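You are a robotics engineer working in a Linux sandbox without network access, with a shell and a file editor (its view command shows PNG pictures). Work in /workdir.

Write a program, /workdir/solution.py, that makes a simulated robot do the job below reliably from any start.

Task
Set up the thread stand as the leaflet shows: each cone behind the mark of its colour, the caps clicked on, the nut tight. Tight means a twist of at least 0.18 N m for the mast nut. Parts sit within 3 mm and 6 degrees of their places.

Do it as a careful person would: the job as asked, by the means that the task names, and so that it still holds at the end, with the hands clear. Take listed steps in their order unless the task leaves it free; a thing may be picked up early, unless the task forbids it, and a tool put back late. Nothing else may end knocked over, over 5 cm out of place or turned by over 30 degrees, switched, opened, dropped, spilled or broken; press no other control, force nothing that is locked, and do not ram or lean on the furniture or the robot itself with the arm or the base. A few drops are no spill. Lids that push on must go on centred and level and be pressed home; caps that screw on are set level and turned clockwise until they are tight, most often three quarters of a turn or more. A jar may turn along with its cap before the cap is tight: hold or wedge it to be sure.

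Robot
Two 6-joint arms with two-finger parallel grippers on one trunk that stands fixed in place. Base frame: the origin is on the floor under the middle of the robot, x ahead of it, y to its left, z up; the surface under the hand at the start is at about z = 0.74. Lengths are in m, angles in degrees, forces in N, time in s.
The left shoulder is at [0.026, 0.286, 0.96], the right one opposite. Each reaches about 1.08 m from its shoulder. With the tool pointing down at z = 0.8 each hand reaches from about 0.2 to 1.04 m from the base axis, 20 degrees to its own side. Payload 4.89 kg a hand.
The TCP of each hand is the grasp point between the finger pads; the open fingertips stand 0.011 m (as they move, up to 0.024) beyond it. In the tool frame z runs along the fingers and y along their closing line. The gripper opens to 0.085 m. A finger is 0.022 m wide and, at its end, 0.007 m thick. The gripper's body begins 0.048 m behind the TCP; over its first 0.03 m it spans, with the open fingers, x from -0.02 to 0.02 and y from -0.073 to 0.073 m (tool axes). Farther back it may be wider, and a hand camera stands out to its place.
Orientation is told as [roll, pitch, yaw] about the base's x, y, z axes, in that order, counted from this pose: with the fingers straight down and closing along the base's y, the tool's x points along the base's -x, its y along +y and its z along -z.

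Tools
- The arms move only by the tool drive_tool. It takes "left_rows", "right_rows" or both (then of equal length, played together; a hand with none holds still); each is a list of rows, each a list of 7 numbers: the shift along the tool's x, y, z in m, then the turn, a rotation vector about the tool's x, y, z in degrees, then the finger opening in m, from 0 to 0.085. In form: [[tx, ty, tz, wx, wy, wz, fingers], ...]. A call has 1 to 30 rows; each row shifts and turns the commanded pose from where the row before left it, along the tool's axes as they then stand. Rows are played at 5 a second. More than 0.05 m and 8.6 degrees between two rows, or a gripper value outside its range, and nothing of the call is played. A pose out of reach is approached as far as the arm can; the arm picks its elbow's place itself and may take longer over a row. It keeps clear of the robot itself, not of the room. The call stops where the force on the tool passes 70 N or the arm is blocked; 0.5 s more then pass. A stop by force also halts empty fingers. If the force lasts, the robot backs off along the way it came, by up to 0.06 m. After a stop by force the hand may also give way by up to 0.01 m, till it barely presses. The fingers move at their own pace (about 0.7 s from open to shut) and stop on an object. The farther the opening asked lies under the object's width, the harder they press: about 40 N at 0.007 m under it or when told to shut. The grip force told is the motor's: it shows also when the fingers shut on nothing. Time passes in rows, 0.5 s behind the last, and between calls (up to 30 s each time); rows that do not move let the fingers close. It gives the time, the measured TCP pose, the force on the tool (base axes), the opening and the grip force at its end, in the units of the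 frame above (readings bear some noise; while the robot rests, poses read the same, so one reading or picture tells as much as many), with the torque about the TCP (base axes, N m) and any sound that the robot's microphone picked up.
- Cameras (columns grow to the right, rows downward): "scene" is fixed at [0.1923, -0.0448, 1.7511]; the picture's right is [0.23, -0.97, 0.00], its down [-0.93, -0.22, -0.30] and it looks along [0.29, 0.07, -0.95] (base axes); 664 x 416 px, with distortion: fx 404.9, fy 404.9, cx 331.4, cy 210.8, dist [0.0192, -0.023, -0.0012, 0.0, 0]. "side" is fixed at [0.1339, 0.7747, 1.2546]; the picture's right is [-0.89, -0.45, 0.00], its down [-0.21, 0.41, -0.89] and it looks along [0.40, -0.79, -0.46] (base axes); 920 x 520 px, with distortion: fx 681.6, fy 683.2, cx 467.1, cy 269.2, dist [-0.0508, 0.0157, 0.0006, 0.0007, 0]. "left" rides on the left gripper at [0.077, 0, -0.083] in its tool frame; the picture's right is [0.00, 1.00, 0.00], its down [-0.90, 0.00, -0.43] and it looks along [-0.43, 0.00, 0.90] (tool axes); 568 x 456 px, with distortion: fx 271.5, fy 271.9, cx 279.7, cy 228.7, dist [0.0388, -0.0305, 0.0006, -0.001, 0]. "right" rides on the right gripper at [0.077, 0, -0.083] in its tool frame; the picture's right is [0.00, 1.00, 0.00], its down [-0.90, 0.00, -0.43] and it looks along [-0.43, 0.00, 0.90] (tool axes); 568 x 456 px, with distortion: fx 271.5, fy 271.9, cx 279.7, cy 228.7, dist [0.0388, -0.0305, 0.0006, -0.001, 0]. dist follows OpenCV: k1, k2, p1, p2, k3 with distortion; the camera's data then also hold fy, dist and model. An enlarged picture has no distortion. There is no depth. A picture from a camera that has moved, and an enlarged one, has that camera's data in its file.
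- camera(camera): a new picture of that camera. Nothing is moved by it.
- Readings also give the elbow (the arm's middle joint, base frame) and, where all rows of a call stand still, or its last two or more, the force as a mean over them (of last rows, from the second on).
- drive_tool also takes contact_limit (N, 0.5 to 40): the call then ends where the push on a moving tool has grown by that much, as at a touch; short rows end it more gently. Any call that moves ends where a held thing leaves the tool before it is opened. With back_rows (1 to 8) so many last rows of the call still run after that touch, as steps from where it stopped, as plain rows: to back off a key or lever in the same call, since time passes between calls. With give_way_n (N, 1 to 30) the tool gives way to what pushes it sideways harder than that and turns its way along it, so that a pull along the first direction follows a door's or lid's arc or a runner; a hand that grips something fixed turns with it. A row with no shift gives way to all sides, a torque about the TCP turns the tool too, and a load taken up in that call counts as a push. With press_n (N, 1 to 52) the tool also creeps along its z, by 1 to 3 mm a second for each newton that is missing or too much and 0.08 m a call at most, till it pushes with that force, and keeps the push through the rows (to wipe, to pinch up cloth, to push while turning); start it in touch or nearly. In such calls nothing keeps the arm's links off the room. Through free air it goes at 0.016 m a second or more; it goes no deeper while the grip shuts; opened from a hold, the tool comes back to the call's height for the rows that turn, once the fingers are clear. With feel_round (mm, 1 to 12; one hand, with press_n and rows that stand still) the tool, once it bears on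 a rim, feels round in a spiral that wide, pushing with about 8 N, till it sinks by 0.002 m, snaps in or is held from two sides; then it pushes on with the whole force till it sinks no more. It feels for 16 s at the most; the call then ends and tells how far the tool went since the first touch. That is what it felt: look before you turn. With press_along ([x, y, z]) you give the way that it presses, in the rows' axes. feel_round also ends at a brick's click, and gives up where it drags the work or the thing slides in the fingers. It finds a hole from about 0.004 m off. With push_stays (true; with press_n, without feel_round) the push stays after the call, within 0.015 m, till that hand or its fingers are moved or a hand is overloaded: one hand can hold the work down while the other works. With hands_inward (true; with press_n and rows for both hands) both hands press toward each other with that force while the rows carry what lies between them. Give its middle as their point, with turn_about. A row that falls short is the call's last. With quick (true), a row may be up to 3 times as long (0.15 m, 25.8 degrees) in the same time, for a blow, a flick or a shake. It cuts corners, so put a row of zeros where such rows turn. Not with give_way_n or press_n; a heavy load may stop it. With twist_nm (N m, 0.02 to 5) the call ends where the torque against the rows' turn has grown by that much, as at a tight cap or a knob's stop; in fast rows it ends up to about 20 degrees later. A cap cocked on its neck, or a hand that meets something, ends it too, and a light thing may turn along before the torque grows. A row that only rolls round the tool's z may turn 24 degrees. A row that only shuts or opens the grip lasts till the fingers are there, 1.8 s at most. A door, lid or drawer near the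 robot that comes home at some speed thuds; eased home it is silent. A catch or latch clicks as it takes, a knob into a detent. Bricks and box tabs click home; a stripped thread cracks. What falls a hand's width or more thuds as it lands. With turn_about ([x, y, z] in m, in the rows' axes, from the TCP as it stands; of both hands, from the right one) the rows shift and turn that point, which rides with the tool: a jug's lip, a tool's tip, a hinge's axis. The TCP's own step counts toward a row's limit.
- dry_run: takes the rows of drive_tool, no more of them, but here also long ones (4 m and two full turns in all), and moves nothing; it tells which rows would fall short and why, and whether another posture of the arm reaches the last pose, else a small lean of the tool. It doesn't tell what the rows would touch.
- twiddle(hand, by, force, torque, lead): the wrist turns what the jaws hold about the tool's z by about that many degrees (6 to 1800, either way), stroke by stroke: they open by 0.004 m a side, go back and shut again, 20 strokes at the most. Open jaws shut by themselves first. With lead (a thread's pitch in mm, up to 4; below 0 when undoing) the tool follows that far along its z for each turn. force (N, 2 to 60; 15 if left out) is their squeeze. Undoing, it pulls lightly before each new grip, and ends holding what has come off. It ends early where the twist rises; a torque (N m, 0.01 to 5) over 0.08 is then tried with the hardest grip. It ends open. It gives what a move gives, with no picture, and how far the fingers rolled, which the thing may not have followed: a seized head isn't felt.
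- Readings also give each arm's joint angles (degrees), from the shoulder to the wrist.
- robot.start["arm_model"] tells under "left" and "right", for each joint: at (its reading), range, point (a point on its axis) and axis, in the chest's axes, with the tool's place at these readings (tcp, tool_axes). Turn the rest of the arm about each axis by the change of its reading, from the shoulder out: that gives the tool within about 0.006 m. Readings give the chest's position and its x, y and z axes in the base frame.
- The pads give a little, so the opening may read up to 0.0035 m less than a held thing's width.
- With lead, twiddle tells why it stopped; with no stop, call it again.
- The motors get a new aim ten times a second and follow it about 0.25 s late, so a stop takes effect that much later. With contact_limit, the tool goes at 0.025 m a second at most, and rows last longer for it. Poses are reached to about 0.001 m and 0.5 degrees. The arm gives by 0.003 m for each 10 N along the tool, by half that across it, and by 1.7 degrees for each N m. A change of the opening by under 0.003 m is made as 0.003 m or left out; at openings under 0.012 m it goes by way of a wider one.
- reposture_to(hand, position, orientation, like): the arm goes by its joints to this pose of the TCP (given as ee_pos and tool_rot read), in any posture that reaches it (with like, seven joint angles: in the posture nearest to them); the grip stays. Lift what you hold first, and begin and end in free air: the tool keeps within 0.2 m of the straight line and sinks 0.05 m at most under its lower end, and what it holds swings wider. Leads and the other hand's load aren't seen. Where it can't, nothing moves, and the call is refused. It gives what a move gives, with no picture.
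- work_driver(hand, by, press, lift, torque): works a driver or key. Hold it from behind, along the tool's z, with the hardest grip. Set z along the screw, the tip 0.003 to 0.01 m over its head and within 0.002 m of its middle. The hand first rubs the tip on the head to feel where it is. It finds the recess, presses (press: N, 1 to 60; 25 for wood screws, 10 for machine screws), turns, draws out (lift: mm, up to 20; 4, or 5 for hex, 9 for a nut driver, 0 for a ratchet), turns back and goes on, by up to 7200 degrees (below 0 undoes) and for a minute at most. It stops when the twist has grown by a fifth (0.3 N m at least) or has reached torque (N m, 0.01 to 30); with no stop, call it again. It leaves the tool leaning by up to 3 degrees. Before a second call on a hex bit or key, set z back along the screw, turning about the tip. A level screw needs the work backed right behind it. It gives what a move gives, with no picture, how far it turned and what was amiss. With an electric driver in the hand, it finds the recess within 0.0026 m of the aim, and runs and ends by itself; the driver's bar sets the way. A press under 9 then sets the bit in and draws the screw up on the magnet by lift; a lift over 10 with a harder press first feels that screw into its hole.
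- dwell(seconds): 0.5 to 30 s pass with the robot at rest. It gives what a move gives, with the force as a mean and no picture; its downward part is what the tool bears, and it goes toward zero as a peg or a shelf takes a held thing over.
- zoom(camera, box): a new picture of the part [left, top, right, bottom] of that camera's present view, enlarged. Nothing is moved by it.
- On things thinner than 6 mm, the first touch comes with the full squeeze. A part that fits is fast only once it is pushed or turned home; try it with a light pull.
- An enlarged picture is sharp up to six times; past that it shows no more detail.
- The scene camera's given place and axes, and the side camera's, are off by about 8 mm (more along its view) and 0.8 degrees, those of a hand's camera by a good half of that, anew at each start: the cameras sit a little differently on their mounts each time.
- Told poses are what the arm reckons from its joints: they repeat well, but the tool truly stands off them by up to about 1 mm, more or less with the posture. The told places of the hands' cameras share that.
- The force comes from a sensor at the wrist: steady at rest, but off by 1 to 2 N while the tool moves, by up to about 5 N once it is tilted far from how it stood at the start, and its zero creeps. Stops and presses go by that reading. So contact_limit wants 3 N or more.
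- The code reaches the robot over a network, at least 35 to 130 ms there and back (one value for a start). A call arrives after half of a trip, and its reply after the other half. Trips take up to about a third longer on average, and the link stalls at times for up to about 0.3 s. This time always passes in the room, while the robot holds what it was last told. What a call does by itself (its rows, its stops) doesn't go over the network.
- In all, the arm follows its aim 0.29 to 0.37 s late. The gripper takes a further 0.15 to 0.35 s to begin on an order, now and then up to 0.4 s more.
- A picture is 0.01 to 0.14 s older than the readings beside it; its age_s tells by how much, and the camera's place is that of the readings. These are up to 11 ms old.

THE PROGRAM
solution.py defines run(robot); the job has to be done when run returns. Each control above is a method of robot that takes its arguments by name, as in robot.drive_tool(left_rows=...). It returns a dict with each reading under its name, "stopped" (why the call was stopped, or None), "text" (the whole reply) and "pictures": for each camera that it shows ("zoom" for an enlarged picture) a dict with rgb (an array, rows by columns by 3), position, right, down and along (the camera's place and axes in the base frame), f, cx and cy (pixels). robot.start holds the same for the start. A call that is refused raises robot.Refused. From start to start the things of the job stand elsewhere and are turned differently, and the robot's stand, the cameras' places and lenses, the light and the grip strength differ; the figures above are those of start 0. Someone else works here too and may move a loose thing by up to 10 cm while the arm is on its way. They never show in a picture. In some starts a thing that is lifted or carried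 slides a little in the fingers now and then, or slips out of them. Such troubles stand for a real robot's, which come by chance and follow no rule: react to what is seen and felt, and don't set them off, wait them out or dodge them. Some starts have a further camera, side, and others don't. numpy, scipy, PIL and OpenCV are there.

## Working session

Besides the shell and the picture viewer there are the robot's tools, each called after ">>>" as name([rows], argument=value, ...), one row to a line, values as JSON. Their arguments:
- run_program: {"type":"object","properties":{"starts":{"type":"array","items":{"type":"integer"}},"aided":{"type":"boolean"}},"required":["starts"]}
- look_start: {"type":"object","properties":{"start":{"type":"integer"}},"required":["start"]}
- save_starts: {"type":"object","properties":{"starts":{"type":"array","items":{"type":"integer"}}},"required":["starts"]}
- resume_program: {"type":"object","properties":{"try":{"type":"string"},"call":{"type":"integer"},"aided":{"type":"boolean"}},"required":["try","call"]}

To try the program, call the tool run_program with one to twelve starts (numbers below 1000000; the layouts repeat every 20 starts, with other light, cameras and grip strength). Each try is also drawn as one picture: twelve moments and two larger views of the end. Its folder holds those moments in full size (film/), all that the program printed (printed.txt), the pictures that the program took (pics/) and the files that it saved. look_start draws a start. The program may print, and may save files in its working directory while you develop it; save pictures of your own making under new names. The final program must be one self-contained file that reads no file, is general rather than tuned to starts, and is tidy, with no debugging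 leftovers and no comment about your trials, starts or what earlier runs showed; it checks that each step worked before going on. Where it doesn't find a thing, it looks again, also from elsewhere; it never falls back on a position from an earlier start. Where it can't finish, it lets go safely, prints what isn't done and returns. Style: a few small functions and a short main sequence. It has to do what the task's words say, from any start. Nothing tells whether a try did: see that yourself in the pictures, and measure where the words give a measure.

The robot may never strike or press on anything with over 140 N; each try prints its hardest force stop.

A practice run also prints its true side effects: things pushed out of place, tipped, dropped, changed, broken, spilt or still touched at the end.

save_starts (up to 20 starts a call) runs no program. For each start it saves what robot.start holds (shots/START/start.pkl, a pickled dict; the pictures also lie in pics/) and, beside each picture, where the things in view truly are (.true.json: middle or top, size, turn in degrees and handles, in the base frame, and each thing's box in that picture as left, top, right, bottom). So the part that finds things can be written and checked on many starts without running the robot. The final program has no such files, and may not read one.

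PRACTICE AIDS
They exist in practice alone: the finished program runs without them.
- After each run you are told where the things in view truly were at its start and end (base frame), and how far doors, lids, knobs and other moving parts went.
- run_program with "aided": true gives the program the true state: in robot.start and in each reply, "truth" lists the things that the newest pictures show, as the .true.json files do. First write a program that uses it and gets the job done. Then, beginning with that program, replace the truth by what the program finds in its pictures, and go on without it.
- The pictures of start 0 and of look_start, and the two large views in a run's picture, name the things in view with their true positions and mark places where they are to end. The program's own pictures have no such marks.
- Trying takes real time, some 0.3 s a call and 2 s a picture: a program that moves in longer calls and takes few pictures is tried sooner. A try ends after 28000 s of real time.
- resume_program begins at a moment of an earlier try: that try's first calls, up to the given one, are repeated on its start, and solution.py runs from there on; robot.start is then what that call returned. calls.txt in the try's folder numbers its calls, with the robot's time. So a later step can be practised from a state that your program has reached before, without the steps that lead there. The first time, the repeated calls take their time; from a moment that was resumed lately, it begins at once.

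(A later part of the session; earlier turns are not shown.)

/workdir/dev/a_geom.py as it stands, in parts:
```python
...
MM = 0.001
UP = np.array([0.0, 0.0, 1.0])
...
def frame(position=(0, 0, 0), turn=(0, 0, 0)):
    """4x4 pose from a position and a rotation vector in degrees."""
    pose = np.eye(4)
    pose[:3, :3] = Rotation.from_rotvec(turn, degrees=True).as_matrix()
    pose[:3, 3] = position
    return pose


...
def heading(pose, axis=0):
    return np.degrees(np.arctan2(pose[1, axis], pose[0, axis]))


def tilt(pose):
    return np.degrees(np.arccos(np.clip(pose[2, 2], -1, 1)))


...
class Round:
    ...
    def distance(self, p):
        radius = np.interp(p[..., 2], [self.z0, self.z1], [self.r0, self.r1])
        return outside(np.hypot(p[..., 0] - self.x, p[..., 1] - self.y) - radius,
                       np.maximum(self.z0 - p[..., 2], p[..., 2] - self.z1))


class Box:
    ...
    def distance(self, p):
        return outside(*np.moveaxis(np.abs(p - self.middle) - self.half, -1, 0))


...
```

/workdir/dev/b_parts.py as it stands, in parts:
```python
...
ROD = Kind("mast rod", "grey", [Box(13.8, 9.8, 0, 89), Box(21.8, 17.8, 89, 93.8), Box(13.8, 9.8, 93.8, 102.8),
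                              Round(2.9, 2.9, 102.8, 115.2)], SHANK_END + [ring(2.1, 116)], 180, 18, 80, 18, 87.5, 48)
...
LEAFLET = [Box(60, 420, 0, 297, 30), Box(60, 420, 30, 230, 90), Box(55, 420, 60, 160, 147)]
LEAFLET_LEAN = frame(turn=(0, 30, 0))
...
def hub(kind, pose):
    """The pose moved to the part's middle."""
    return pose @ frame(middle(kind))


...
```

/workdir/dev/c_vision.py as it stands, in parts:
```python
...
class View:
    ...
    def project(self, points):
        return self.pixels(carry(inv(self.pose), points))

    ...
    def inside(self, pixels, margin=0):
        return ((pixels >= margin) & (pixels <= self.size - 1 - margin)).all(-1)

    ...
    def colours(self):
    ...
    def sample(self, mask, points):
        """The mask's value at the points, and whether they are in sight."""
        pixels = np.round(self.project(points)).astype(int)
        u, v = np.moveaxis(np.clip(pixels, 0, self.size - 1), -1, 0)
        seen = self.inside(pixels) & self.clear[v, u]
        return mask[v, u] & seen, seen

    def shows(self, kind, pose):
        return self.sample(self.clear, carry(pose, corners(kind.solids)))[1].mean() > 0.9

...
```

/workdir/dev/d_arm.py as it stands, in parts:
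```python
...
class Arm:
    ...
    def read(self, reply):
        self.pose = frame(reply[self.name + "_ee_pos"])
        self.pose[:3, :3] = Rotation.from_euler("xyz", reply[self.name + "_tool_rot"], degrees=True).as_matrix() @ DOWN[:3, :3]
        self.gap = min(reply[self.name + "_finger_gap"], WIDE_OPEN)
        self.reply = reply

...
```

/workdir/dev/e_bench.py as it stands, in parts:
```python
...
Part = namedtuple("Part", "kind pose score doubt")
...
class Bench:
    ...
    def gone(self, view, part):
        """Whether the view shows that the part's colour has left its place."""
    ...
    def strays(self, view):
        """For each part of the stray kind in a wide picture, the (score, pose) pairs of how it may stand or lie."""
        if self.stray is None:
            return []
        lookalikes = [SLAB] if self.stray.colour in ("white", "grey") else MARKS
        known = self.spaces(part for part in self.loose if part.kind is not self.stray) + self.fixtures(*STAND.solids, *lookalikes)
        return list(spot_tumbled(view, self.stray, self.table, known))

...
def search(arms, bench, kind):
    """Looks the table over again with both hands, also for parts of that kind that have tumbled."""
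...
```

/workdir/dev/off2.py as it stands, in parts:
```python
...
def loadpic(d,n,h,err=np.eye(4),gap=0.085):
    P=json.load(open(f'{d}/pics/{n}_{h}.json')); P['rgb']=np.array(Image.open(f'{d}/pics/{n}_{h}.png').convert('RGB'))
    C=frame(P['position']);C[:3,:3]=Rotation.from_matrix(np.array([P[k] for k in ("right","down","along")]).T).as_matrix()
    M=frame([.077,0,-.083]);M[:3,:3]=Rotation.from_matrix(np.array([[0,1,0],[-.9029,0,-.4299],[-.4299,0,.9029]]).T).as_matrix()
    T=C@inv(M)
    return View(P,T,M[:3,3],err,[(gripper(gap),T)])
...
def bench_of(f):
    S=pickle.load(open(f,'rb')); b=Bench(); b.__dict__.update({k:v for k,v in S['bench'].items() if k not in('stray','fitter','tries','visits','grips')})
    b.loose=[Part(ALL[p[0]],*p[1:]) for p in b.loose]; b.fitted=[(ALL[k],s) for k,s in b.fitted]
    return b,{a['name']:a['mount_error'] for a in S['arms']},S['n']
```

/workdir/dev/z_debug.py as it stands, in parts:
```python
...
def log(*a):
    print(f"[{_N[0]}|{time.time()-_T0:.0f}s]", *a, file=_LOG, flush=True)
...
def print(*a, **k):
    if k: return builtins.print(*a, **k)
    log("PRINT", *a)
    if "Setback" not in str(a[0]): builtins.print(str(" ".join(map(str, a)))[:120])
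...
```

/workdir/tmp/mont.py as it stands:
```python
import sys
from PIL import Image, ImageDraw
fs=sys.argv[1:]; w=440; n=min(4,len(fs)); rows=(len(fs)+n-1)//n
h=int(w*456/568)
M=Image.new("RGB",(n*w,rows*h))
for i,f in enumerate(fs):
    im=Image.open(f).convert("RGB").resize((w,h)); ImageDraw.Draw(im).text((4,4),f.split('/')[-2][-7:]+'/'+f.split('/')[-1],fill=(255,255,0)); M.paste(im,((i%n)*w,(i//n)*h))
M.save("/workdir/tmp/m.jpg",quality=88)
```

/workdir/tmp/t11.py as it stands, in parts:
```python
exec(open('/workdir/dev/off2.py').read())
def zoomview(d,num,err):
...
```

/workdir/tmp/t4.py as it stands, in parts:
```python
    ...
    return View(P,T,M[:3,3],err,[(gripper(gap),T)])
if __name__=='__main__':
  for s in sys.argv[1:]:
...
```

View /workdir/tmp/m.jpg

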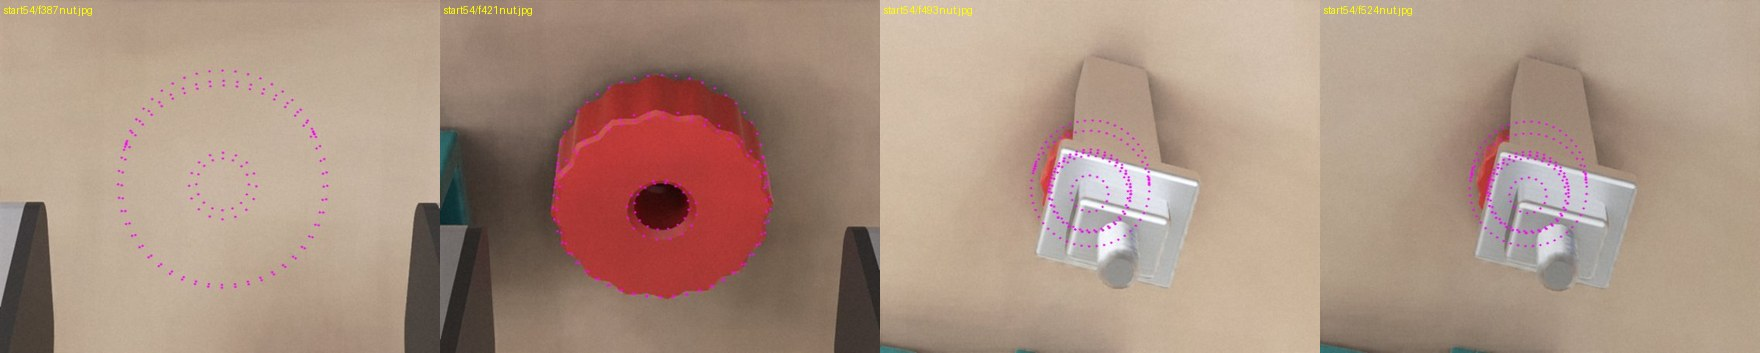

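```bash
cd /workdir; for s in 41 43 56; do echo == $s; awk '/STEP 17/{p=1} /STEP 18/{p=0} p' runs/030_start$s/log.txt | grep -E "DROP|measured|\] grip|STOP|SETB|STEP|fit mast" | sed -E 's/  */ /g; s/.size.: [^]]*\], //; s/, .foot_top.*//; s/loose:.*(mas[-0-9,]+L?).*/\1/' | cut -c1-170; done
```

```text
== 41
[264|458s] ==== STEP 17 mast rod try 0 mas64,-32
[267|463s] fit mast rod share 0.96 (561.4,-262.7,743.9|[ 0. -0.1 96.2]) d (-0.6,0.6,-0.1|[-0.1 -0.1 0.7])
[267|463s] fit mast rod share 0.59 (553.0,-185.8,744.1|[-0.1 0.2 97.8]) d (16.8,1.7,0.1|[0.1 0.2 2.4])
[267|463s] measured mast rod 2 hub [ 561.4 -262.8 801.5] tilt 0.1 head -123.4 TRUE {'name': 'mast rod', 'centre': [0.561, -0.263, 0.802], 'yaw': -85.0, 'tilt': 0
[268|463s] grip [-83.8 0. 0.03] crowd 0 0.2s
[270|465s] fit mast rod share 0.92 (560.9,-262.5,743.8|[ 0.1 -0.1 96.2]) d (0.3,0.5,-0.1|[ 0.1 -0.1 0. ])
[270|465s] measured mast rod 1 hub [ 560.9 -262.6 801.4] tilt 0.1 head -82.8 TRUE {'name': 'mast rod', 'centre': [0.561, -0.263, 0.802], 'yaw': -85.0, 'tilt': 0
[274|472s] DROP mast rod (574.8,-351.9,979.4|[-112.5 -124.9 -14.8])
[277|474s] ==== STEP 17 mast rod try 1 mas64,-32
[307|537s] fit mast rod share 0.89 (566.9,-361.9,744.6|[ 85. -23.2 -25.4]) d (-0.4,-0.4,0.7|[-0.3 0.1 -0.6])
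[307|539s] measured mast rod 13 hub [ 537.1 -411.1 747.5] tilt 87.2 head -121.2 TRUE {'name': 'mast rod', 'centre': [0.537, -0.411, 0.748], 'yaw': 149.0, 'tilt': 87
[308|540s] grip [ 58.76 -40. 0.03] crowd 0 1.0s
[310|543s] fit mast rod share 0.92 (567.1,-362.3,745.1|[ 84.8 -23.8 -25.1]) d (0.3,0.4,0.3|[ 0. -0.2 0.6])
[310|543s] fit mast rod share 0.93 (566.9,-362.5,745.2|[ 84.8 -23.9 -25. ]) d (-0.0,0.1,0.2|[-0. 0. 0.2])
[310|543s] measured mast rod 3 hub [ 537. -411.6 748. ] tilt 87.2 head -121.4 TRUE {'name': 'mast rod', 'centre': [0.537, -0.411, 0.748], 'yaw': 149.0, 'tilt': 87
[318|558s] fit mast rod share 0.81 (455.0,-224.8,790.0|[ -0.3 0.2 -15. ]) d (-0.1,0.1,-0.3|[-0.2 0.1 0. ])
[318|558s] fit mast rod share 0.84 (454.9,-224.6,789.4|[ -0.3 0.3 -14.8]) d (-0.2,0.2,-0.9|[-0.3 0.3 0.2])
[318|558s] fit mast rod share 0.84 (454.8,-224.6,789.3|[ -0.3 0.4 -14.7]) d (-0.3,0.3,-1.0|[-0.3 0.3 0.3])
[320|561s] drive r 1 {'contact_limit': 4} t 568.4 [0.4498, -0.2429, 0.7988] [-0.1, 47.8, -105.0] F [3.3, -0.9, -0.9] gap 0.0139 32.9 Tq [0.27, 0.19, 0.37] STOP stopped in
[327|573s] fit mast rod share 0.37 (761.3,115.5,855.5|[ -23.3 -173.8 2. ]) d (-6.0,16.0,-0.2|[1.9 4.4 1. ])
[327|573s] fit mast rod share 0.39 (761.2,115.4,855.5|[ -21.7 -174. 1.6]) d (0.1,-0.1,-0.0|[-0.2 0. -1.1])
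[327|573s] SETBACK no mast rod where it seemed to be
[329|574s] ==== STEP 17 mast rod try 2 mas81,12L
[358|632s] fit mast rod share 0.52 (750.3,125.0,744.6|[54.9 50.2 77.1]) d (1.9,1.8,-4.0|[ 0.3 -10.1 -2.3])
[358|633s] fit mast rod share 0.53 (750.3,125.0,744.2|[54.8 50.2 77. ]) d (-0.0,-0.4,-0.1|[-0. 0. -0.1])
[358|633s] measured mast rod 1 hub [803.6 121.9 765.9] tilt 67.9 head -3.3 TRUE {'name': 'cone cushion', 'centre': [0.664, -0.01, 0.744], 'yaw': 96.0, 'tilt': 0
[362|634s] SETBACK the left hand can't get at the mast rod
[366|639s] ==== STEP 17 mast rod try 3 mas75,12L
[392|688s] SETBACK the mast rod has been moved
[394|690s] ==== STEP 17 mast rod try 4 mas50,-10L
[422|739s] SETBACK the mast rod has been moved
[424|741s] ==== STEP 17 mast rod try 5 mas70,-29L
== 43
[261|437s] ==== STEP 17 mast rod try 0 mas38,-4
[266|444s] fit mast rod share 0.96 (574.1,-399.7,743.7|[-0. 0.1 84.3]) d (-3.4,1.7,-0.3|[ 0. 0.1 -1.8])
[266|444s] fit mast rod share 0.2 (579.9,-341.4,743.8|[-0.1 -0.1 80.4]) d (-4.9,-0.1,-0.2|[-0.1 -0. -5.7])
[266|444s] measured mast rod 2 hub [ 574.1 -399.6 801.3] tilt 0.1 head 71.7 TRUE {'name': 'mast rod', 'centre': [0.574, -0.4, 0.802], 'yaw': -95.0, 'tilt': 0
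[267|444s] grip [84.26 0. 0.03] crowd 0 0.2s
[269|446s] fit mast rod share 0.94 (574.1,-399.8,743.7|[-0. 0.2 84.2]) d (-0.1,-0.0,0.0|[ 0.1 0.1 -0. ])
[269|446s] measured mast rod 1 hub [ 574.2 -399.7 801.3] tilt 0.2 head 51.1 TRUE {'name': 'mast rod', 'centre': [0.574, -0.4, 0.802], 'yaw': -95.0, 'tilt': 0
[273|453s] DROP mast rod (567.2,-488.4,944.1|[ 112.6 -124.9 15.4])
[276|456s] ==== STEP 17 mast rod try 1 mas38,-4
[307|513s] fit mast rod share 0.89 (553.7,-518.5,743.9|[62.6 74.5 79.5]) d (-0.5,-1.2,1.3|[-0.4 0.2 1. ])
[307|516s] measured mast rod 13 hub [ 608.1 -507.9 758.1] tilt 103.7 head 10.4 TRUE {'name': 'mast rod', 'centre': [0.61, -0.508, 0.748], 'yaw': 101.0, 'tilt': 87
[308|517s] grip [10.8 55. 0.03] crowd 0 1.3s
[310|520s] fit mast rod share 0.59 (554.8,-517.2,771.4|[71.6 88.8 67.4]) d (0.5,0.2,1.9|[ 0.3 -0.2 -0.4])
[310|520s] fit mast rod share 0.6 (554.8,-517.2,771.1|[71.4 88.8 67.3]) d (0.0,-0.4,0.1|[-0.1 -0. -0.1])
[310|521s] fit mast rod share 0.76 (554.5,-516.6,743.8|[-7.8 86.3 9.8]) d (1.2,0.2,1.3|[ 0. 0.3 -0.1])
[310|521s] fit mast rod share 0.78 (554.3,-516.6,743.6|[-7.8 86.5 9.9]) d (0.2,-0.0,-0.2|[-0. 0.3 0. ])
[310|521s] measured mast rod 3 hub [ 610.7 -505.4 746.9] tilt 86.8 head 11.3 TRUE {'name': 'mast rod', 'centre': [0.61, -0.508, 0.748], 'yaw': 101.0, 'tilt': 87
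[317|534s] fit mast rod share 0.64 (490.6,-472.3,790.1|[-0.4 -0. 74.7]) d (-0.1,-1.2,0.0|[-0.1 0. 0. ])
[317|534s] fit mast rod share 0.67 (487.3,-473.8,792.0|[-0.4 1. 74.8]) d (-2.5,1.5,1.8|[0.4 0.8 0.2])
[317|534s] fit mast rod share 0.68 (488.4,-478.8,796.1|[ 1.5 -2.8 74.5]) d (-7.0,-0.9,6.0|[-0.3 -3.1 -0.1])
[319|537s] drive r 1 {'contact_limit': 4} t 577.8 [0.4841, -0.4864, 0.8042] [-0.1, -31.6, 75.2] F [0.2, 0.8, -0.4] gap 0.0141 21.6 Tq [0.12, -0.11, -0.03] STOP stopped in
[324|550s] fit mast rod share 0.54 (488.1,-474.9,739.5|[-0. -0.1 75.2]) d (-3.4,0.4,-0.5|[-0.1 -0. 0.1])
[324|550s] measured mast rod 1 hub [ 488.1 -474.9 797.1] tilt 0.1 head -162.1 TRUE {'name': 'mast rod', 'centre': [0.488, -0.473, 0.798], 'yaw': 165.0, 'tilt': 0
[325|550s] grip [75.23 0. 0.03] crowd 0 0.2s
[327|552s] fit mast rod share 0.5 (485.7,-472.5,739.8|[-0. -0. 74.9]) d (1.7,3.0,0.3|[ 0. 0. -0.4])
[327|552s] SETBACK no mast rod where it seemed to be
[329|553s] ==== STEP 17 mast rod try 2 mas56,-7L
[358|606s] fit mast rod share 0.43 (699.7,141.2,746.6|[-12.1 86.7 12.7]) d (0.4,-0.2,1.7|[ 8.3 -0.2 -0.4])
[358|606s] fit mast rod share 0.45 (701.4,141.6,745.8|[-12.2 86.9 13.5]) d (0.9,-0.1,1.7|[-0.6 0.2 0.4])
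[358|606s] SETBACK no mast rod where it seemed to be
[362|610s] ==== STEP 17 mast rod try 3 mas75,-6L
[390|658s] fit mast rod share 0.61 (759.1,-49.9,775.9|[-97.3 67.4 72.9]) d (-3.7,-10.1,12.1|[-5.1 0.2 -2.2])
[390|658s] fit mast rod share 0.66 (759.1,-50.1,776.0|[-97.2 67.4 73.1]) d (0.0,-0.0,-0.2|[-0.1 -0.1 0.1])
[390|658s] measured mast rod 1 hub [740.3 2. 760.4] tilt 105.7 head 109.9 TRUE {'name': 'thread stand base', 'centre': [0.597, -0.076, 0.801], 'yaw': -104.0, 'tilt': 0
[400|662s] SETBACK the right hand can't get at the mast rod
[402|664s] ==== STEP 17 mast rod try 4 mas76,-5L
[432|715s] fit mast rod share 0.62 (742.1,-39.5,777.5|[-92.3 73.6 69.5]) d (-1.8,4.4,-0.8|[1. 1.1 1.1])
[432|715s] fit mast rod share 0.68 (742.7,-41.9,777.7|[-92.2 73.6 69.7]) d (0.5,-0.0,-2.4|[-0. -0.1 0. ])
[432|715s] measured mast rod 1 hub [729.6 11.8 761.4] tilt 106.5 head 103.7 TRUE {'name': 'thread stand base', 'centre': [0.597, -0.076, 0.801], 'yaw': -104.0, 'tilt': 0
[440|717s] SETBACK a red cone is in the way
[443|722s] measured red cone 1 hub [668.5 241.2 782.4] tilt 0.1 head -10.4 TRUE {'name': 'thread cone', 'centre': [0.669, 0.241, 0.782], 'yaw': -26.0, 'tilt': 0
[444|722s] grip [0. 0. 0.06] crowd 0 0.5s
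[446|724s] measured red cone 1 hub [668.7 241. 782.3] tilt 0.1 head 2.2 TRUE {'name': 'thread cone', 'centre': [0.669, 0.241, 0.782], 'yaw': -26.0, 'tilt': 0
[455|738s] drive l 1 {'contact_limit': 4} t 798.9 [0.3779, 0.2032, 0.8159] [0.1, -0.2, -104.9] F [0.5, -0.5, 0.6] gap 0.0414 21.4 Tq [0.02, 0.05, 0.02] STOP stopped in ro
[460|743s] fit mast rod share 0.58 (743.8,-46.1,778.3|[-92.9 74.2 69.1]) d (0.6,-0.2,-4.4|[0. 0.9 0. ])
[460|743s] fit mast rod share 0.63 (744.0,-46.6,779.1|[-93.2 74.3 68.8]) d (-0.6,-0.0,-0.7|[-0. 0.3 -0.1])
[460|743s] measured mast rod 1 hub [731. 6.7 761.5] tilt 107.7 head 103.7 TRUE {'name': 'thread stand base', 'centre': [0.597, -0.076, 0.801], 'yaw': -104.0, 'tilt': 0
[468|746s] SETBACK a yellow cone is in the way
[471|750s] measured yellow cone 1 hub [631.9 155.3 782.3] tilt 0.0 head 6.3 TRUE {'name': 'thread cone', 'centre': [0.632, 0.156, 0.782], 'yaw': -80.0, 'tilt': 0
[472|751s] grip [0. 0. 0.06] crowd 0 0.7s
[474|753s] measured yellow cone 1 hub [632.1 155.5 782.3] tilt 0.1 head 0.3 TRUE {'name': 'thread cone', 'centre': [0.632, 0.156, 0.782], 'yaw': -80.0, 'tilt': 0
[483|767s] drive l 1 {'contact_limit': 4} t 832.8 [0.3782, 0.3113, 0.8159] [0.1, -0.2, -105.2] F [0.6, 0.5, -0.3] gap 0.0411 21.0 Tq [-0.1, 0.09, 0.01] STOP stopped in ro
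[490|777s] fit mast rod share 0.73 (749.0,-45.3,779.1|[-93.5 74.2 70. ]) d (-0.1,-5.2,0.0|[-0.9 -0.2 0.4])
[490|778s] fit mast rod share 0.74 (749.0,-45.3,779.0|[-93.5 74.2 70. ]) d (0.0,-0.0,0.1|[-0. -0. -0.])
[490|778s] measured mast rod 1 hub [735.1 7.9 761.7] tilt 107.5 head 104.6 TRUE {'name': 'thread stand base', 'centre': [0.597, -0.076, 0.801], 'yaw': -104.0, 'tilt': 0
[499|781s] SETBACK the right hand can't get at the mast rod
[501|782s] ==== STEP 17 mast rod try 5 mas75,-5L
== 56
[351|579s] ==== STEP 17 mast rod try 0 mas66,-47
[354|582s] fit mast rod share 0.87 (565.2,-413.8,744.0|[ 0.2 0.2 94.1]) d (0.0,1.7,0.3|[ 0.2 -0. -4.2])
[354|582s] fit mast rod share 0.58 (554.7,-335.0,743.7|[ -0.2 0.1 100.2]) d (19.5,0.6,0.1|[-0. 0.2 1.9])
[354|582s] measured mast rod 2 hub [ 565.4 -413.8 801.6] tilt 0.2 head 1.5 TRUE {'name': 'mast rod', 'centre': [0.567, -0.413, 0.802], 'yaw': -86.0, 'tilt': 0
[355|582s] grip [-85.87 0. 0.03] crowd 0 0.2s
[357|584s] fit mast rod share 0.9 (565.9,-413.2,743.9|[ 0.2 0. 94.3]) d (0.6,-0.8,-0.1|[-0.1 -0.1 0.2])
[357|584s] measured mast rod 1 hub [ 566.1 -413.3 801.5] tilt 0.2 head -27.2 TRUE {'name': 'mast rod', 'centre': [0.567, -0.413, 0.802], 'yaw': -86.0, 'tilt': 0
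[361|589s] DROP mast rod (578.1,-503.0,969.7|[-114.3 -123. -14.5])
[364|591s] ==== STEP 17 mast rod try 1 mas66,-47
[393|643s] fit mast rod share 0.25 (512.8,-470.4,742.6|[ 23.5 -83.4 -128.2]) d (-5.3,-0.4,-3.4|[-1.3 -2.9 -1.9])
[393|643s] fit mast rod share 0.25 (512.5,-471.2,742.7|[ 23.1 -83.6 -128.6]) d (0.7,0.3,-0.4|[-0. -0.5 -0.1])
[393|643s] SETBACK no mast rod where it seemed to be
[395|645s] ==== STEP 17 mast rod try 2 mas57,-48L
[424|698s] fit mast rod share 0.37 (184.0,158.9,743.8|[59.5 38.2 58.4]) d (-7.1,4.3,-11.4|[-0.3 -1.1 0.1])
[424|698s] fit mast rod share 0.38 (183.1,159.3,743.4|[59.8 37. 57. ]) d (-0.0,0.0,-1.1|[-0.2 -1.7 -0.6])
[424|698s] SETBACK no mast rod where it seemed to be
[428|702s] ==== STEP 17 mast rod try 3 mas24,15L
[455|745s] fit mast rod share 0.75 (583.1,-493.5,772.1|[104. 14. 11.4]) d (-1.3,-1.3,-0.1|[-0.8 0.6 0.2])
[455|746s] fit mast rod share 0.88 (583.5,-494.6,745.1|[87.4 11.4 12.9]) d (-1.1,0.3,1.9|[0.4 0.4 0.7])
[455|747s] measured mast rod 13 hub [ 599.1 -550.7 747.1] tilt 88.2 head -74.5 TRUE {'name': 'mast rod', 'centre': [0.6, -0.55, 0.748], 'yaw': -164.0, 'tilt': 87
[456|747s] grip [105.51 -40. 0.03] crowd 0 0.7s
[458|751s] fit mast rod share 0.88 (584.0,-493.5,745.5|[87.4 11.7 12.4]) d (0.8,0.3,-1.6|[-0.2 -0.1 -0.6])
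[458|752s] measured mast rod 4 hub [ 599.1 -548.2 747.3] tilt 87.9 head -74.6 TRUE {'name': 'mast rod', 'centre': [0.6, -0.55, 0.748], 'yaw': -164.0, 'tilt': 87
[466|765s] fit mast rod share 0.82 (575.0,-468.8,789.5|[ 0.2 0.1 -15. ]) d (0.2,-0.2,-0.0|[ 0.1 -0.1 -0.1])
[466|765s] fit mast rod share 0.84 (575.0,-468.8,789.4|[ 0.2 0. -15. ]) d (0.2,-0.2,-0.1|[ 0.1 -0.1 -0.1])
[466|765s] fit mast rod share 0.85 (575.1,-468.8,789.4|[ 0.2 0. -15.1]) d (0.2,-0.2,-0.1|[ 0.1 -0.1 -0.1])
[468|768s] drive r 1 {'contact_limit': 4} t 823.5 [0.5692, -0.4873, 0.7973] [0.2, 47.7, -104.8] F [-0.8, -4.7, -0.8] gap 0.014 31.1 Tq [0.56, -0.1, 0.05] STOP stopped in 
[473|777s] fit mast rod share 0.92 (574.4,-468.2,739.6|[ 0. -0. -15.3]) d (-0.2,0.1,-0.1|[ 0. 0. -0.3])
[473|777s] measured mast rod 1 hub [ 574.4 -468.3 797.2] tilt 0.0 head -98.1 TRUE {'name': 'mast rod', 'centre': [0.575, -0.468, 0.798], 'yaw': -15.0, 'tilt': 0
[474|777s] grip [-15.3 0. 0.03] crowd 0 0.2s
[476|779s] fit mast rod share 0.92 (574.7,-468.0,739.5|[ 0.1 -0. -15.2]) d (0.2,0.3,-0.0|[ 0.1 -0. 0.1])
[476|779s] measured mast rod 1 hub [ 574.6 -468.1 797.1] tilt 0.1 head -107.7 TRUE {'name': 'mast rod', 'centre': [0.575, -0.468, 0.798], 'yaw': -15.0, 'tilt': 0
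[481|783s] fit mast rod share 0.83 (573.9,-468.0,825.2|[ -0.3 -0.1 -15. ]) d (-0.1,-0.4,0.0|[-0.3 -0.1 0.1])
[481|783s] fit mast rod share 0.85 (573.6,-468.0,825.9|[ -0.4 -0.2 -15.1]) d (-0.3,-0.4,0.8|[-0.3 -0.3 0. ])
[481|784s] fit mast rod share 0.83 (573.5,-467.9,826.2|[ -0.4 -0.3 -15.1]) d (-0.4,-0.5,1.1|[-0.4 -0.3 0. ])
[485|788s] fit mast rod share 0.85 (573.9,-468.4,789.4|[ -0.3 0.2 -74.8]) d (0.1,-0.3,0.1|[-0.1 0.1 0.1])
[485|788s] fit mast rod share 0.83 (574.0,-468.4,789.2|[ -0.2 0.2 -74.8]) d (0.1,-0.3,-0.0|[-0.1 0.2 0.1])
[485|789s] fit mast rod share 0.83 (573.9,-468.4,789.3|[ -0.3 0.3 -74.8]) d (0.1,-0.3,-0.0|[-0.2 0.2 0. ])
[487|791s] drive r 1 {'contact_limit': 4} t 851.5 [0.5746, -0.4676, 0.8447] [0.0, 0.2, -75.3] F [-0.5, -0.6, 0.5] gap 0.0181 31.0 Tq [0.08, 0.0, -0.02] STOP stopped in ro
```

```bash
cd /workdir; cat dev/off2.py; ls runs/030_start56/pics | head -8; ls runs/030_start56/pics | wc -l; sed -n 360,372p runs/030_start56/calls.txt | cut -c1-150
```

```text
exec(open('/workdir/dev/off.py').read())
import sys
def loadpic(d,n,h,err=np.eye(4),gap=0.085):
    P=json.load(open(f'{d}/pics/{n}_{h}.json')); P['rgb']=np.array(Image.open(f'{d}/pics/{n}_{h}.png').convert('RGB'))
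    C=frame(P['position']);C[:3,:3]=Rotation.from_matrix(np.array([P[k] for k in ("right","down","along")]).T).as_matrix()
    M=frame([.077,0,-.083]);M[:3,:3]=Rotation.from_matrix(np.array([[0,1,0],[-.9029,0,-.4299],[-.4299,0,.9029]]).T).as_matrix()
    T=C@inv(M)
    return View(P,T,M[:3,3],err,[(gripper(gap),T)])
import sys,re
def bench_of(f):
    S=pickle.load(open(f,'rb')); b=Bench(); b.__dict__.update({k:v for k,v in S['bench'].items() if k not in('stray','fitter','tries','visits','grips')})
    b.loose=[Part(ALL[p[0]],*p[1:]) for p in b.loose]; b.fitted=[(ALL[k],s) for k,s in b.fitted]
    return b,{a['name']:a['mount_error'] for a in S['arms']},S['n']
000_left.json
000_left.png
000_right.json
000_right.png
000_scene.json
000_scene.png
000_side.json
000_side.png
388
360 623.3 s drive_tool
361 626.6 s drive_tool
362 628.5 s drive_tool
363 629.8 s drive_tool
364 631.1 s drive_tool
365 632.6 s drive_tool
366 635.9 s drive_tool
367 637.8 s drive_tool
368 637.9 s camera
369 640.0 s drive_tool
370 640.1 s camera
371 642.2 s drive_tool
372 642.3 s camera
```

```bash
cd /workdir; cat > tmp/rod1.py <<'EOF'
exec(open('/workdir/dev/off2.py').read())
import glob
def picmap(d):
    calls=[l.split() for l in open(d+'/calls.txt')]
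    ns=[int(c[0]) for c in calls if c[0].isdigit() and c[3] in('camera','zoom')]
    fs=sorted(f for f in glob.glob(d+'/pics/*.png') if not f.split('/')[-1].startswith('000'))
    return ns,fs
def rodviews(s, run='030'):
    d=f'/workdir/runs/{run}_start{s}'; L=open(d+'/log.txt').read()
    seg=L[L.index('DROP mast rod'):]
    n0=int(re.search(r'\[(\d+)\|\d+s\] DROP mast rod',L).group(1))
    m=re.search(r"\[(\d+)\|\d+s\] measured mast rod \d+ hub .*?TRUE \{'name': 'mast rod', 'centre': \[(.*?)\].*?'yaw': (.*?),",seg)
    n1=int(m.group(1)); c=np.array(eval(m.group(2))); yaw=float(m.group(3))
    b,errs,_=bench_of(d+'/state17_1.pkl'); ns,fs=picmap(d); assert len(ns)==len(fs),(len(ns),len(fs))
    out=[]
    for n,f in zip(ns,fs):
        k,h=f.split('/')[-1][:-4].split('_')[:2]
        if n0<n<n1 and h in errs: out.append((n,loadpic(d,k,h,errs[h])))
    return b,c,yaw,out
if __name__=='__main__':
  rows=[]
  for s in (41,43,45,50,54,56):
    b,c,yaw,vs=rodviews(s); row=[]
    for n,v in vs:
        u=v.project(c[None])[0]
        if v.inside(u[None],45)[0] and v.sample(v.clear,c[None])[1][0]:
            x,y=np.int32(u); R=75
            im=np.pad(v.rgb,((R,R),(R,R),(0,0)))[y:y+2*R,x:x+2*R]; g=np.pad(v.colours['grey'],R)[y:y+2*R,x:x+2*R]; t=np.pad(v.colours['table'],R)[y:y+2*R,x:x+2*R]
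            mk=np.zeros_like(im); mk[t]=(60,60,60); mk[g]=(255,255,255)
            row.append(np.hstack([im,mk]))
    row=(row[:3]+row[-2:] if len(row)>5 else row); row+= [np.zeros((150,300,3),np.uint8)]*(5-len(row)); rows.append(np.hstack(row))
  Image.fromarray(np.vstack(rows)).save('/workdir/tmp/m.jpg',quality=90)
EOF
python3 tmp/rod1.py
```

```text
(no output)
```

View /workdir/tmp/m.jpg

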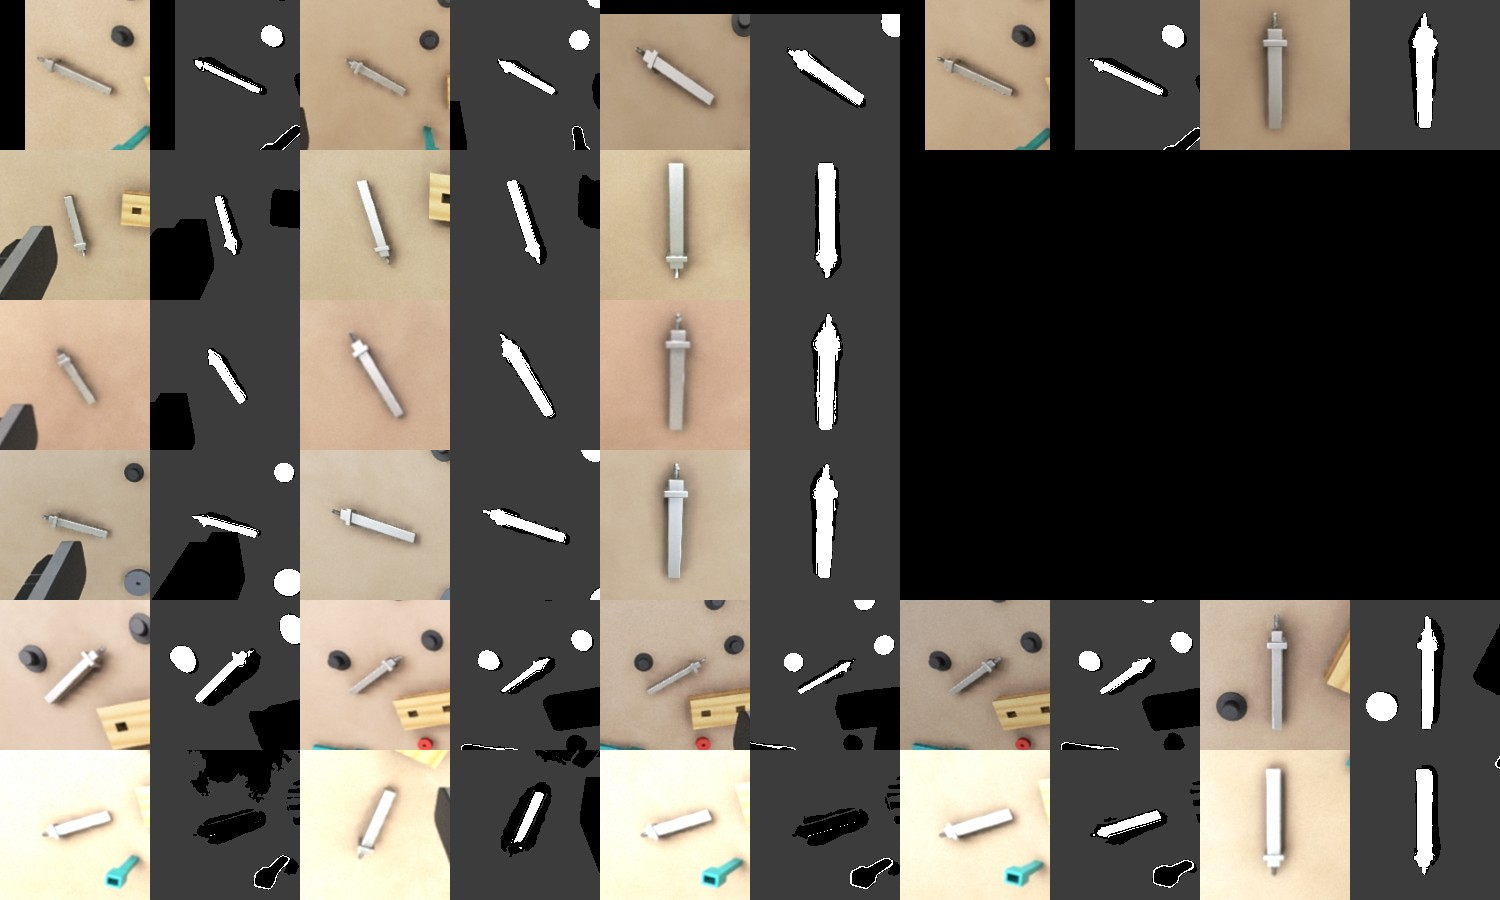

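```bash
cd /workdir; grep -E "^\[(61[3-9]|62[0-6]|64[4-9]|65[0-6]|72[6-9]|73[0-3])\|" runs/030_start43/log.txt | grep -vE "off goal|fit|PRINT|STEP|RECOV" | sed 's/  */ /g' | cut -c1-330 | head -24
```

```text
[613|932s] > put_down right 
[615|934s] drive r 3 t 1047.1 [0.6047, -0.2703, 0.9598] [-0.1, -0.2, 105.1] F [-0.3, 0.2, -0.1] gap 0.0266 21.2 Tq [-0.02, -0.03, -0.01] 
[616|940s] drive r 30 t 1053.9 [0.489, -0.4723, 0.9306] [-0.2, -0.1, -104.8] F [-0.5, 0.5, 0.1] gap 0.0266 21.2 Tq [-0.06, -0.06, -0.01] 
[617|943s] drive r 5 t 1056.6 [0.4904, -0.4726, 0.8267] [0.6, -0.5, -104.8] F [0.5, 0.5, 21.5] gap 0.0259 18.0 Tq [-0.05, -0.05, 0.01] 
[617|943s] SETBACK the right arm was held up
[618|944s] drive l 3 t 1058.0 [0.4206, 0.4808, 1.1009] [0.0, 0.1, -0.1] F [0.1, -0.2, -0.4] gap 0.0851 0.1 Tq [0.01, 0.02, 0.0] 
[619|945s] drive r 5 t 1059.7 [0.4895, -0.4735, 0.9089] [0.0, -0.1, -104.8] F [-0.4, 0.2, -0.9] gap 0.0259 18.0 Tq [-0.01, -0.05, -0.02] 
[620|947s] drive r 3 t 1061.1 [0.4906, -0.4724, 0.9168] [0.6, -0.5, -104.8] F [-0.3, -0.1, -0.4] gap 0.0259 18.2 Tq [0.03, -0.04, 0.0] 
[621|948s] drive r 3 t 1062.5 [0.4907, -0.4724, 0.93] [0.6, -0.5, -104.8] F [-0.4, 0.1, -1.2] gap 0.0259 17.7 Tq [0.0, -0.05, -0.01] 
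[622|949s] > put_down right 
[624|951s] drive r 3 t 1064.6 [0.4907, -0.4725, 0.96] [0.6, -0.5, -104.8] F [-0.1, 0.1, -0.4] gap 0.0259 18.4 Tq [-0.01, 0.0, -0.02] 
[625|953s] drive r 7 t 1067.5 [0.4904, -0.4739, 0.8265] [0.2, 3.3, -104.9] F [-3.1, 0.0, 32.9] gap 0.0266 17.5 Tq [0.08, -0.01, 0.0] 
[625|953s] SETBACK the right arm was held up
[626|956s] drive l 3 t 1069.9 [0.4208, 0.4805, 1.101] [0.0, 0.1, -0.1] F [0.5, -0.2, -0.2] gap 0.0851 0.0 Tq [0.01, 0.07, 0.01] 
[644|989s] drive l 3 t 1098.7 [0.4205, 0.4804, 1.101] [0.0, 0.1, -0.1] F [0.3, -0.3, -0.5] gap 0.0851 0.2 Tq [0.04, 0.05, 0.0] 
[645|991s] drive r 5 t 1100.4 [0.4897, -0.4722, 0.9059] [-0.2, 3.4, -105.1] F [0.0, -0.1, -0.9] gap 0.0274 16.9 Tq [0.03, 0.01, 0.0] 
[646|993s] drive r 3 t 1101.8 [0.4915, -0.4731, 0.9178] [-0.1, 3.4, -105.1] F [-0.4, 0.0, -0.9] gap 0.0274 17.1 Tq [0.02, -0.04, -0.02] 
[646|993s] GAVE UP nut ine 1618, in persist
[646|993s] > put_down right 
[648|995s] drive r 3 t 1103.6 [0.4914, -0.4731, 0.9471] [0.1, 3.3, -105.1] F [0.0, 0.4, -0.6] gap 0.0274 17.2 Tq [-0.04, 0.0, -0.02] 
[649|998s] drive r 7 t 1105.8 [0.4911, -0.4736, 0.825] [0.2, 3.2, -105.1] F [-2.6, -0.8, 27.9] gap 0.0274 17.1 Tq [0.06, 0.18, 0.01] 
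[649|998s] SETBACK the right arm was held up
[650|999s] drive l 3 t 1107.2 [0.4207, 0.4803, 1.101] [0.0, 0.1, -0.1] F [0.7, 0.3, -0.4] gap 0.0851 0.1 Tq [-0.06, 0.12, 0.0] 
[651|1001s] drive r 5 t 1109.0 [0.4901, -0.4724, 0.9072] [0.1, 3.3, -105.1] F [-0.3, 0.1, -0.8] gap 0.0274 17.5 Tq [-0.01, -0.04, -0.03] 
```

```bash
cd /workdir; cat > tmp/rod2.py <<'EOF'
exec(open('/workdir/tmp/rod1.py').read().split("if __name__")[0])
P={41:(.455,-.224,-15),43:(.488,-.473,75),45:(.455,.265,75),50:(.474,.364,75),54:(.634,-.351,76),56:(.575,-.467,-75)}
rows=[]
for s,(x,y,yaw) in P.items():
    d=f'/workdir/runs/030_start{s}'; L=open(d+'/log.txt').read()
    n0=max(int(n) for n in re.findall(r'\[(\d+)\|\d+s\] > put_down',L[:L.index('STEP 18')]))+8
    b,errs,_=bench_of(d+'/state18_0.pkl'); ns,fs=picmap(d); row=[]; pose=frame([x,y,.74],UP*yaw); c=hub(ROD,pose)[:3,3]; b.stray=ROD; out=[]
    for n,f in zip(ns,fs):
        k,h=f.split('/')[-1][:-4].split('_')[:2]
        if n>n0 and h in errs and len(row)<5:
            v=loadpic(d,k,h,errs[h]); u=v.project(c[None])[0]
            if v.inside(u[None],45)[0] and v.shows(ROD,pose):
                X,Y=np.int32(u); R=75
                im=np.pad(v.rgb,((R,R),(R,R),(0,0)))[Y:Y+2*R,X:X+2*R]; g=np.pad(v.colours['grey'],R)[Y:Y+2*R,X:X+2*R]; t=np.pad(v.colours['table'],R)[Y:Y+2*R,X:X+2*R]
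                mk=np.zeros_like(im); mk[t]=(60,60,60); mk[g]=(255,255,255)
                row.append(np.hstack([im,mk]))
                S=b.strays(v)
                out.append(f"{n}:gone={int(b.gone(v,Part(ROD,pose,1,1)))} "+" ".join(f"({hub(ROD,l[0][1])[0,3]*100:.0f},{hub(ROD,l[0][1])[1,3]*100:.0f} s{l[0][0]:.2f} t{tilt(l[0][1]):.0f})" for l in S))
    print(s,' | '.join(out))
    row+= [np.zeros((150,300,3),np.uint8)]*(5-len(row)); rows.append(np.hstack(row))
Image.fromarray(np.vstack(rows)).save('/workdir/tmp/m.jpg',quality=90)
EOF
python3 tmp/rod2.py
```

```text
41 339:gone=0  | 341:gone=0 (81,13 s0.65 t68) | 345:gone=0  | 353:gone=0 (24,36 s0.59 t68) (48,-28 s0.53 t68) | 376:gone=0 (27,43 s0.53 t88) (84,13 s0.59 t68)
43 532:gone=0  | 534:gone=0  | 592:gone=0 
45 382:gone=0 (55,-5 s0.48 t88) | 397:gone=0  | 399:gone=0 (45,26 s0.63 t0) (47,5 s0.57 t106) | 403:gone=0  | 405:gone=0 (24,37 s0.60 t106) (29,-20 s0.61 t68)
50 392:gone=0  | 400:gone=0 (49,43 s0.49 t68) | 412:gone=0 (49,43 s0.49 t68) | 452:gone=0 (48,36 s0.47 t0) | 484:gone=0 
54 347:gone=0  | 351:gone=0  | 353:gone=0 (85,20 s0.56 t68) | 355:gone=0 (63,-35 s0.75 t0) | 359:gone=0 
56 520:gone=0  | 522:gone=0  | 581:gone=0  | 583:gone=0 (87,18 s0.52 t68)
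```

View /workdir/tmp/m.jpg

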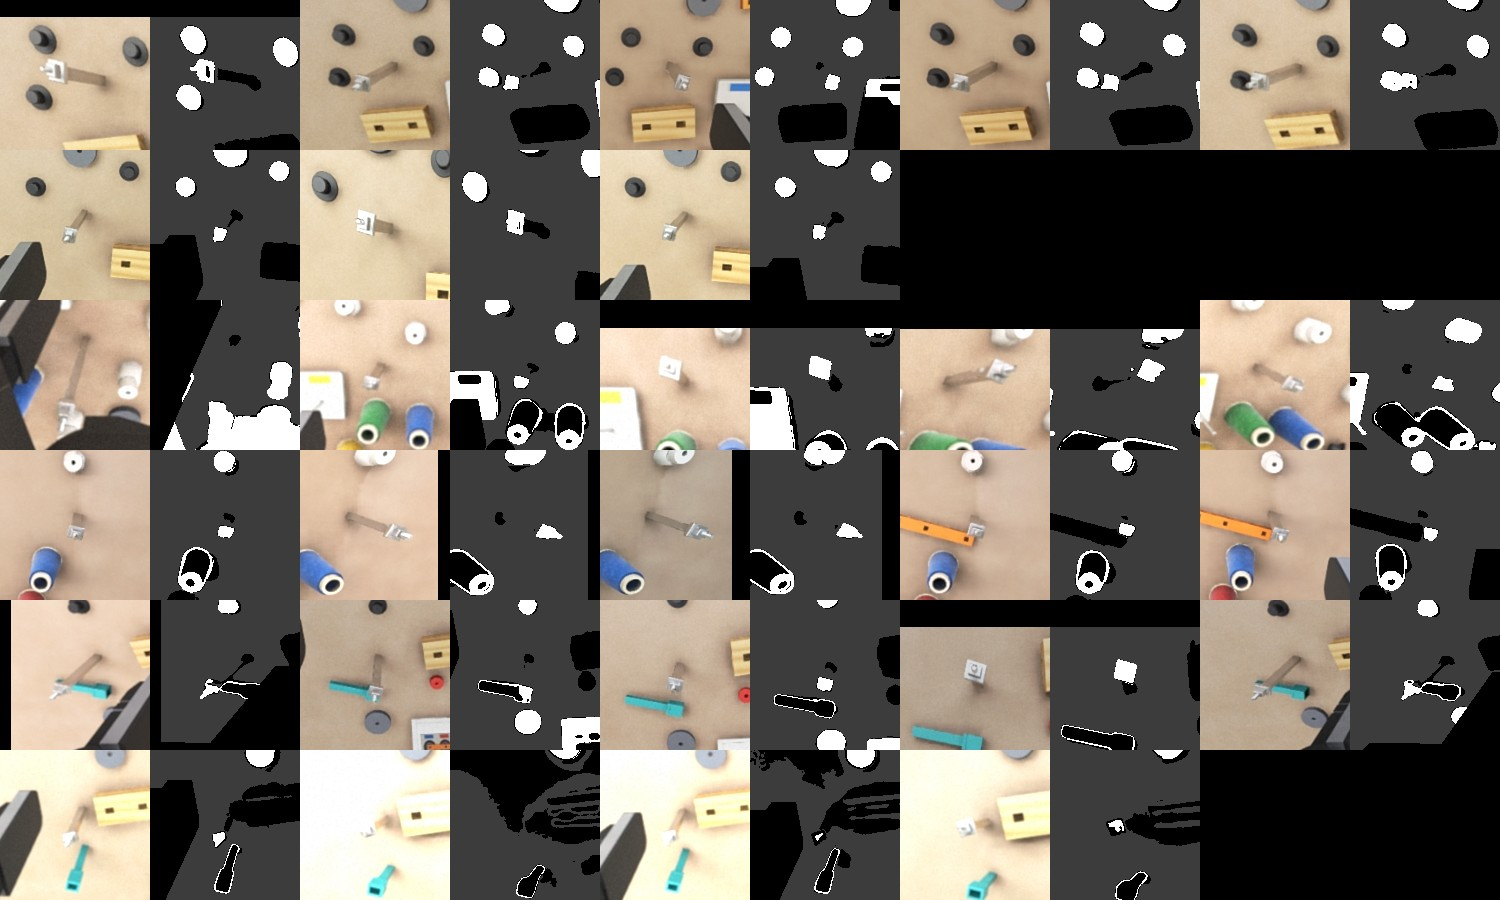

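```bash
cd /workdir; python3 tmp/mont.py runs/030_start43/f432rod.jpg runs/030_start41/f358rod.jpg runs/030_start41/f327rod.jpg runs/030_start56/f424rod.jpg; python3 - <<'EOF'
exec(open('/workdir/dev/off2.py').read())
for s,ps in ((43,[(740,2,760),(730,12,761),(755,141,748)]),(41,[(803,122,766),(761,115,800),(840,130,766)]),(54,[(850,200,766)]),(56,[(870,180,766)])):
    b,_,_=bench_of(f'/workdir/runs/030_start{s}/state18_0.pkl'); print(s,np.round(b.leaflet[:2,3],3),round(heading(b.leaflet)),np.round(distance(LEAFLET,b.leaflet@LEAFLET_LEAN,np.array(ps)*MM)*1000))
EOF
```

```text
43 [ 0.74 -0.07] 14 [-3.  4. -9.]
41 [ 0.73 -0.08] -6 [ 2. 17. 14.]
54 [ 0.76 -0.08] 4 [65.]
56 [ 0.73 -0.12] -5 [97.]
```

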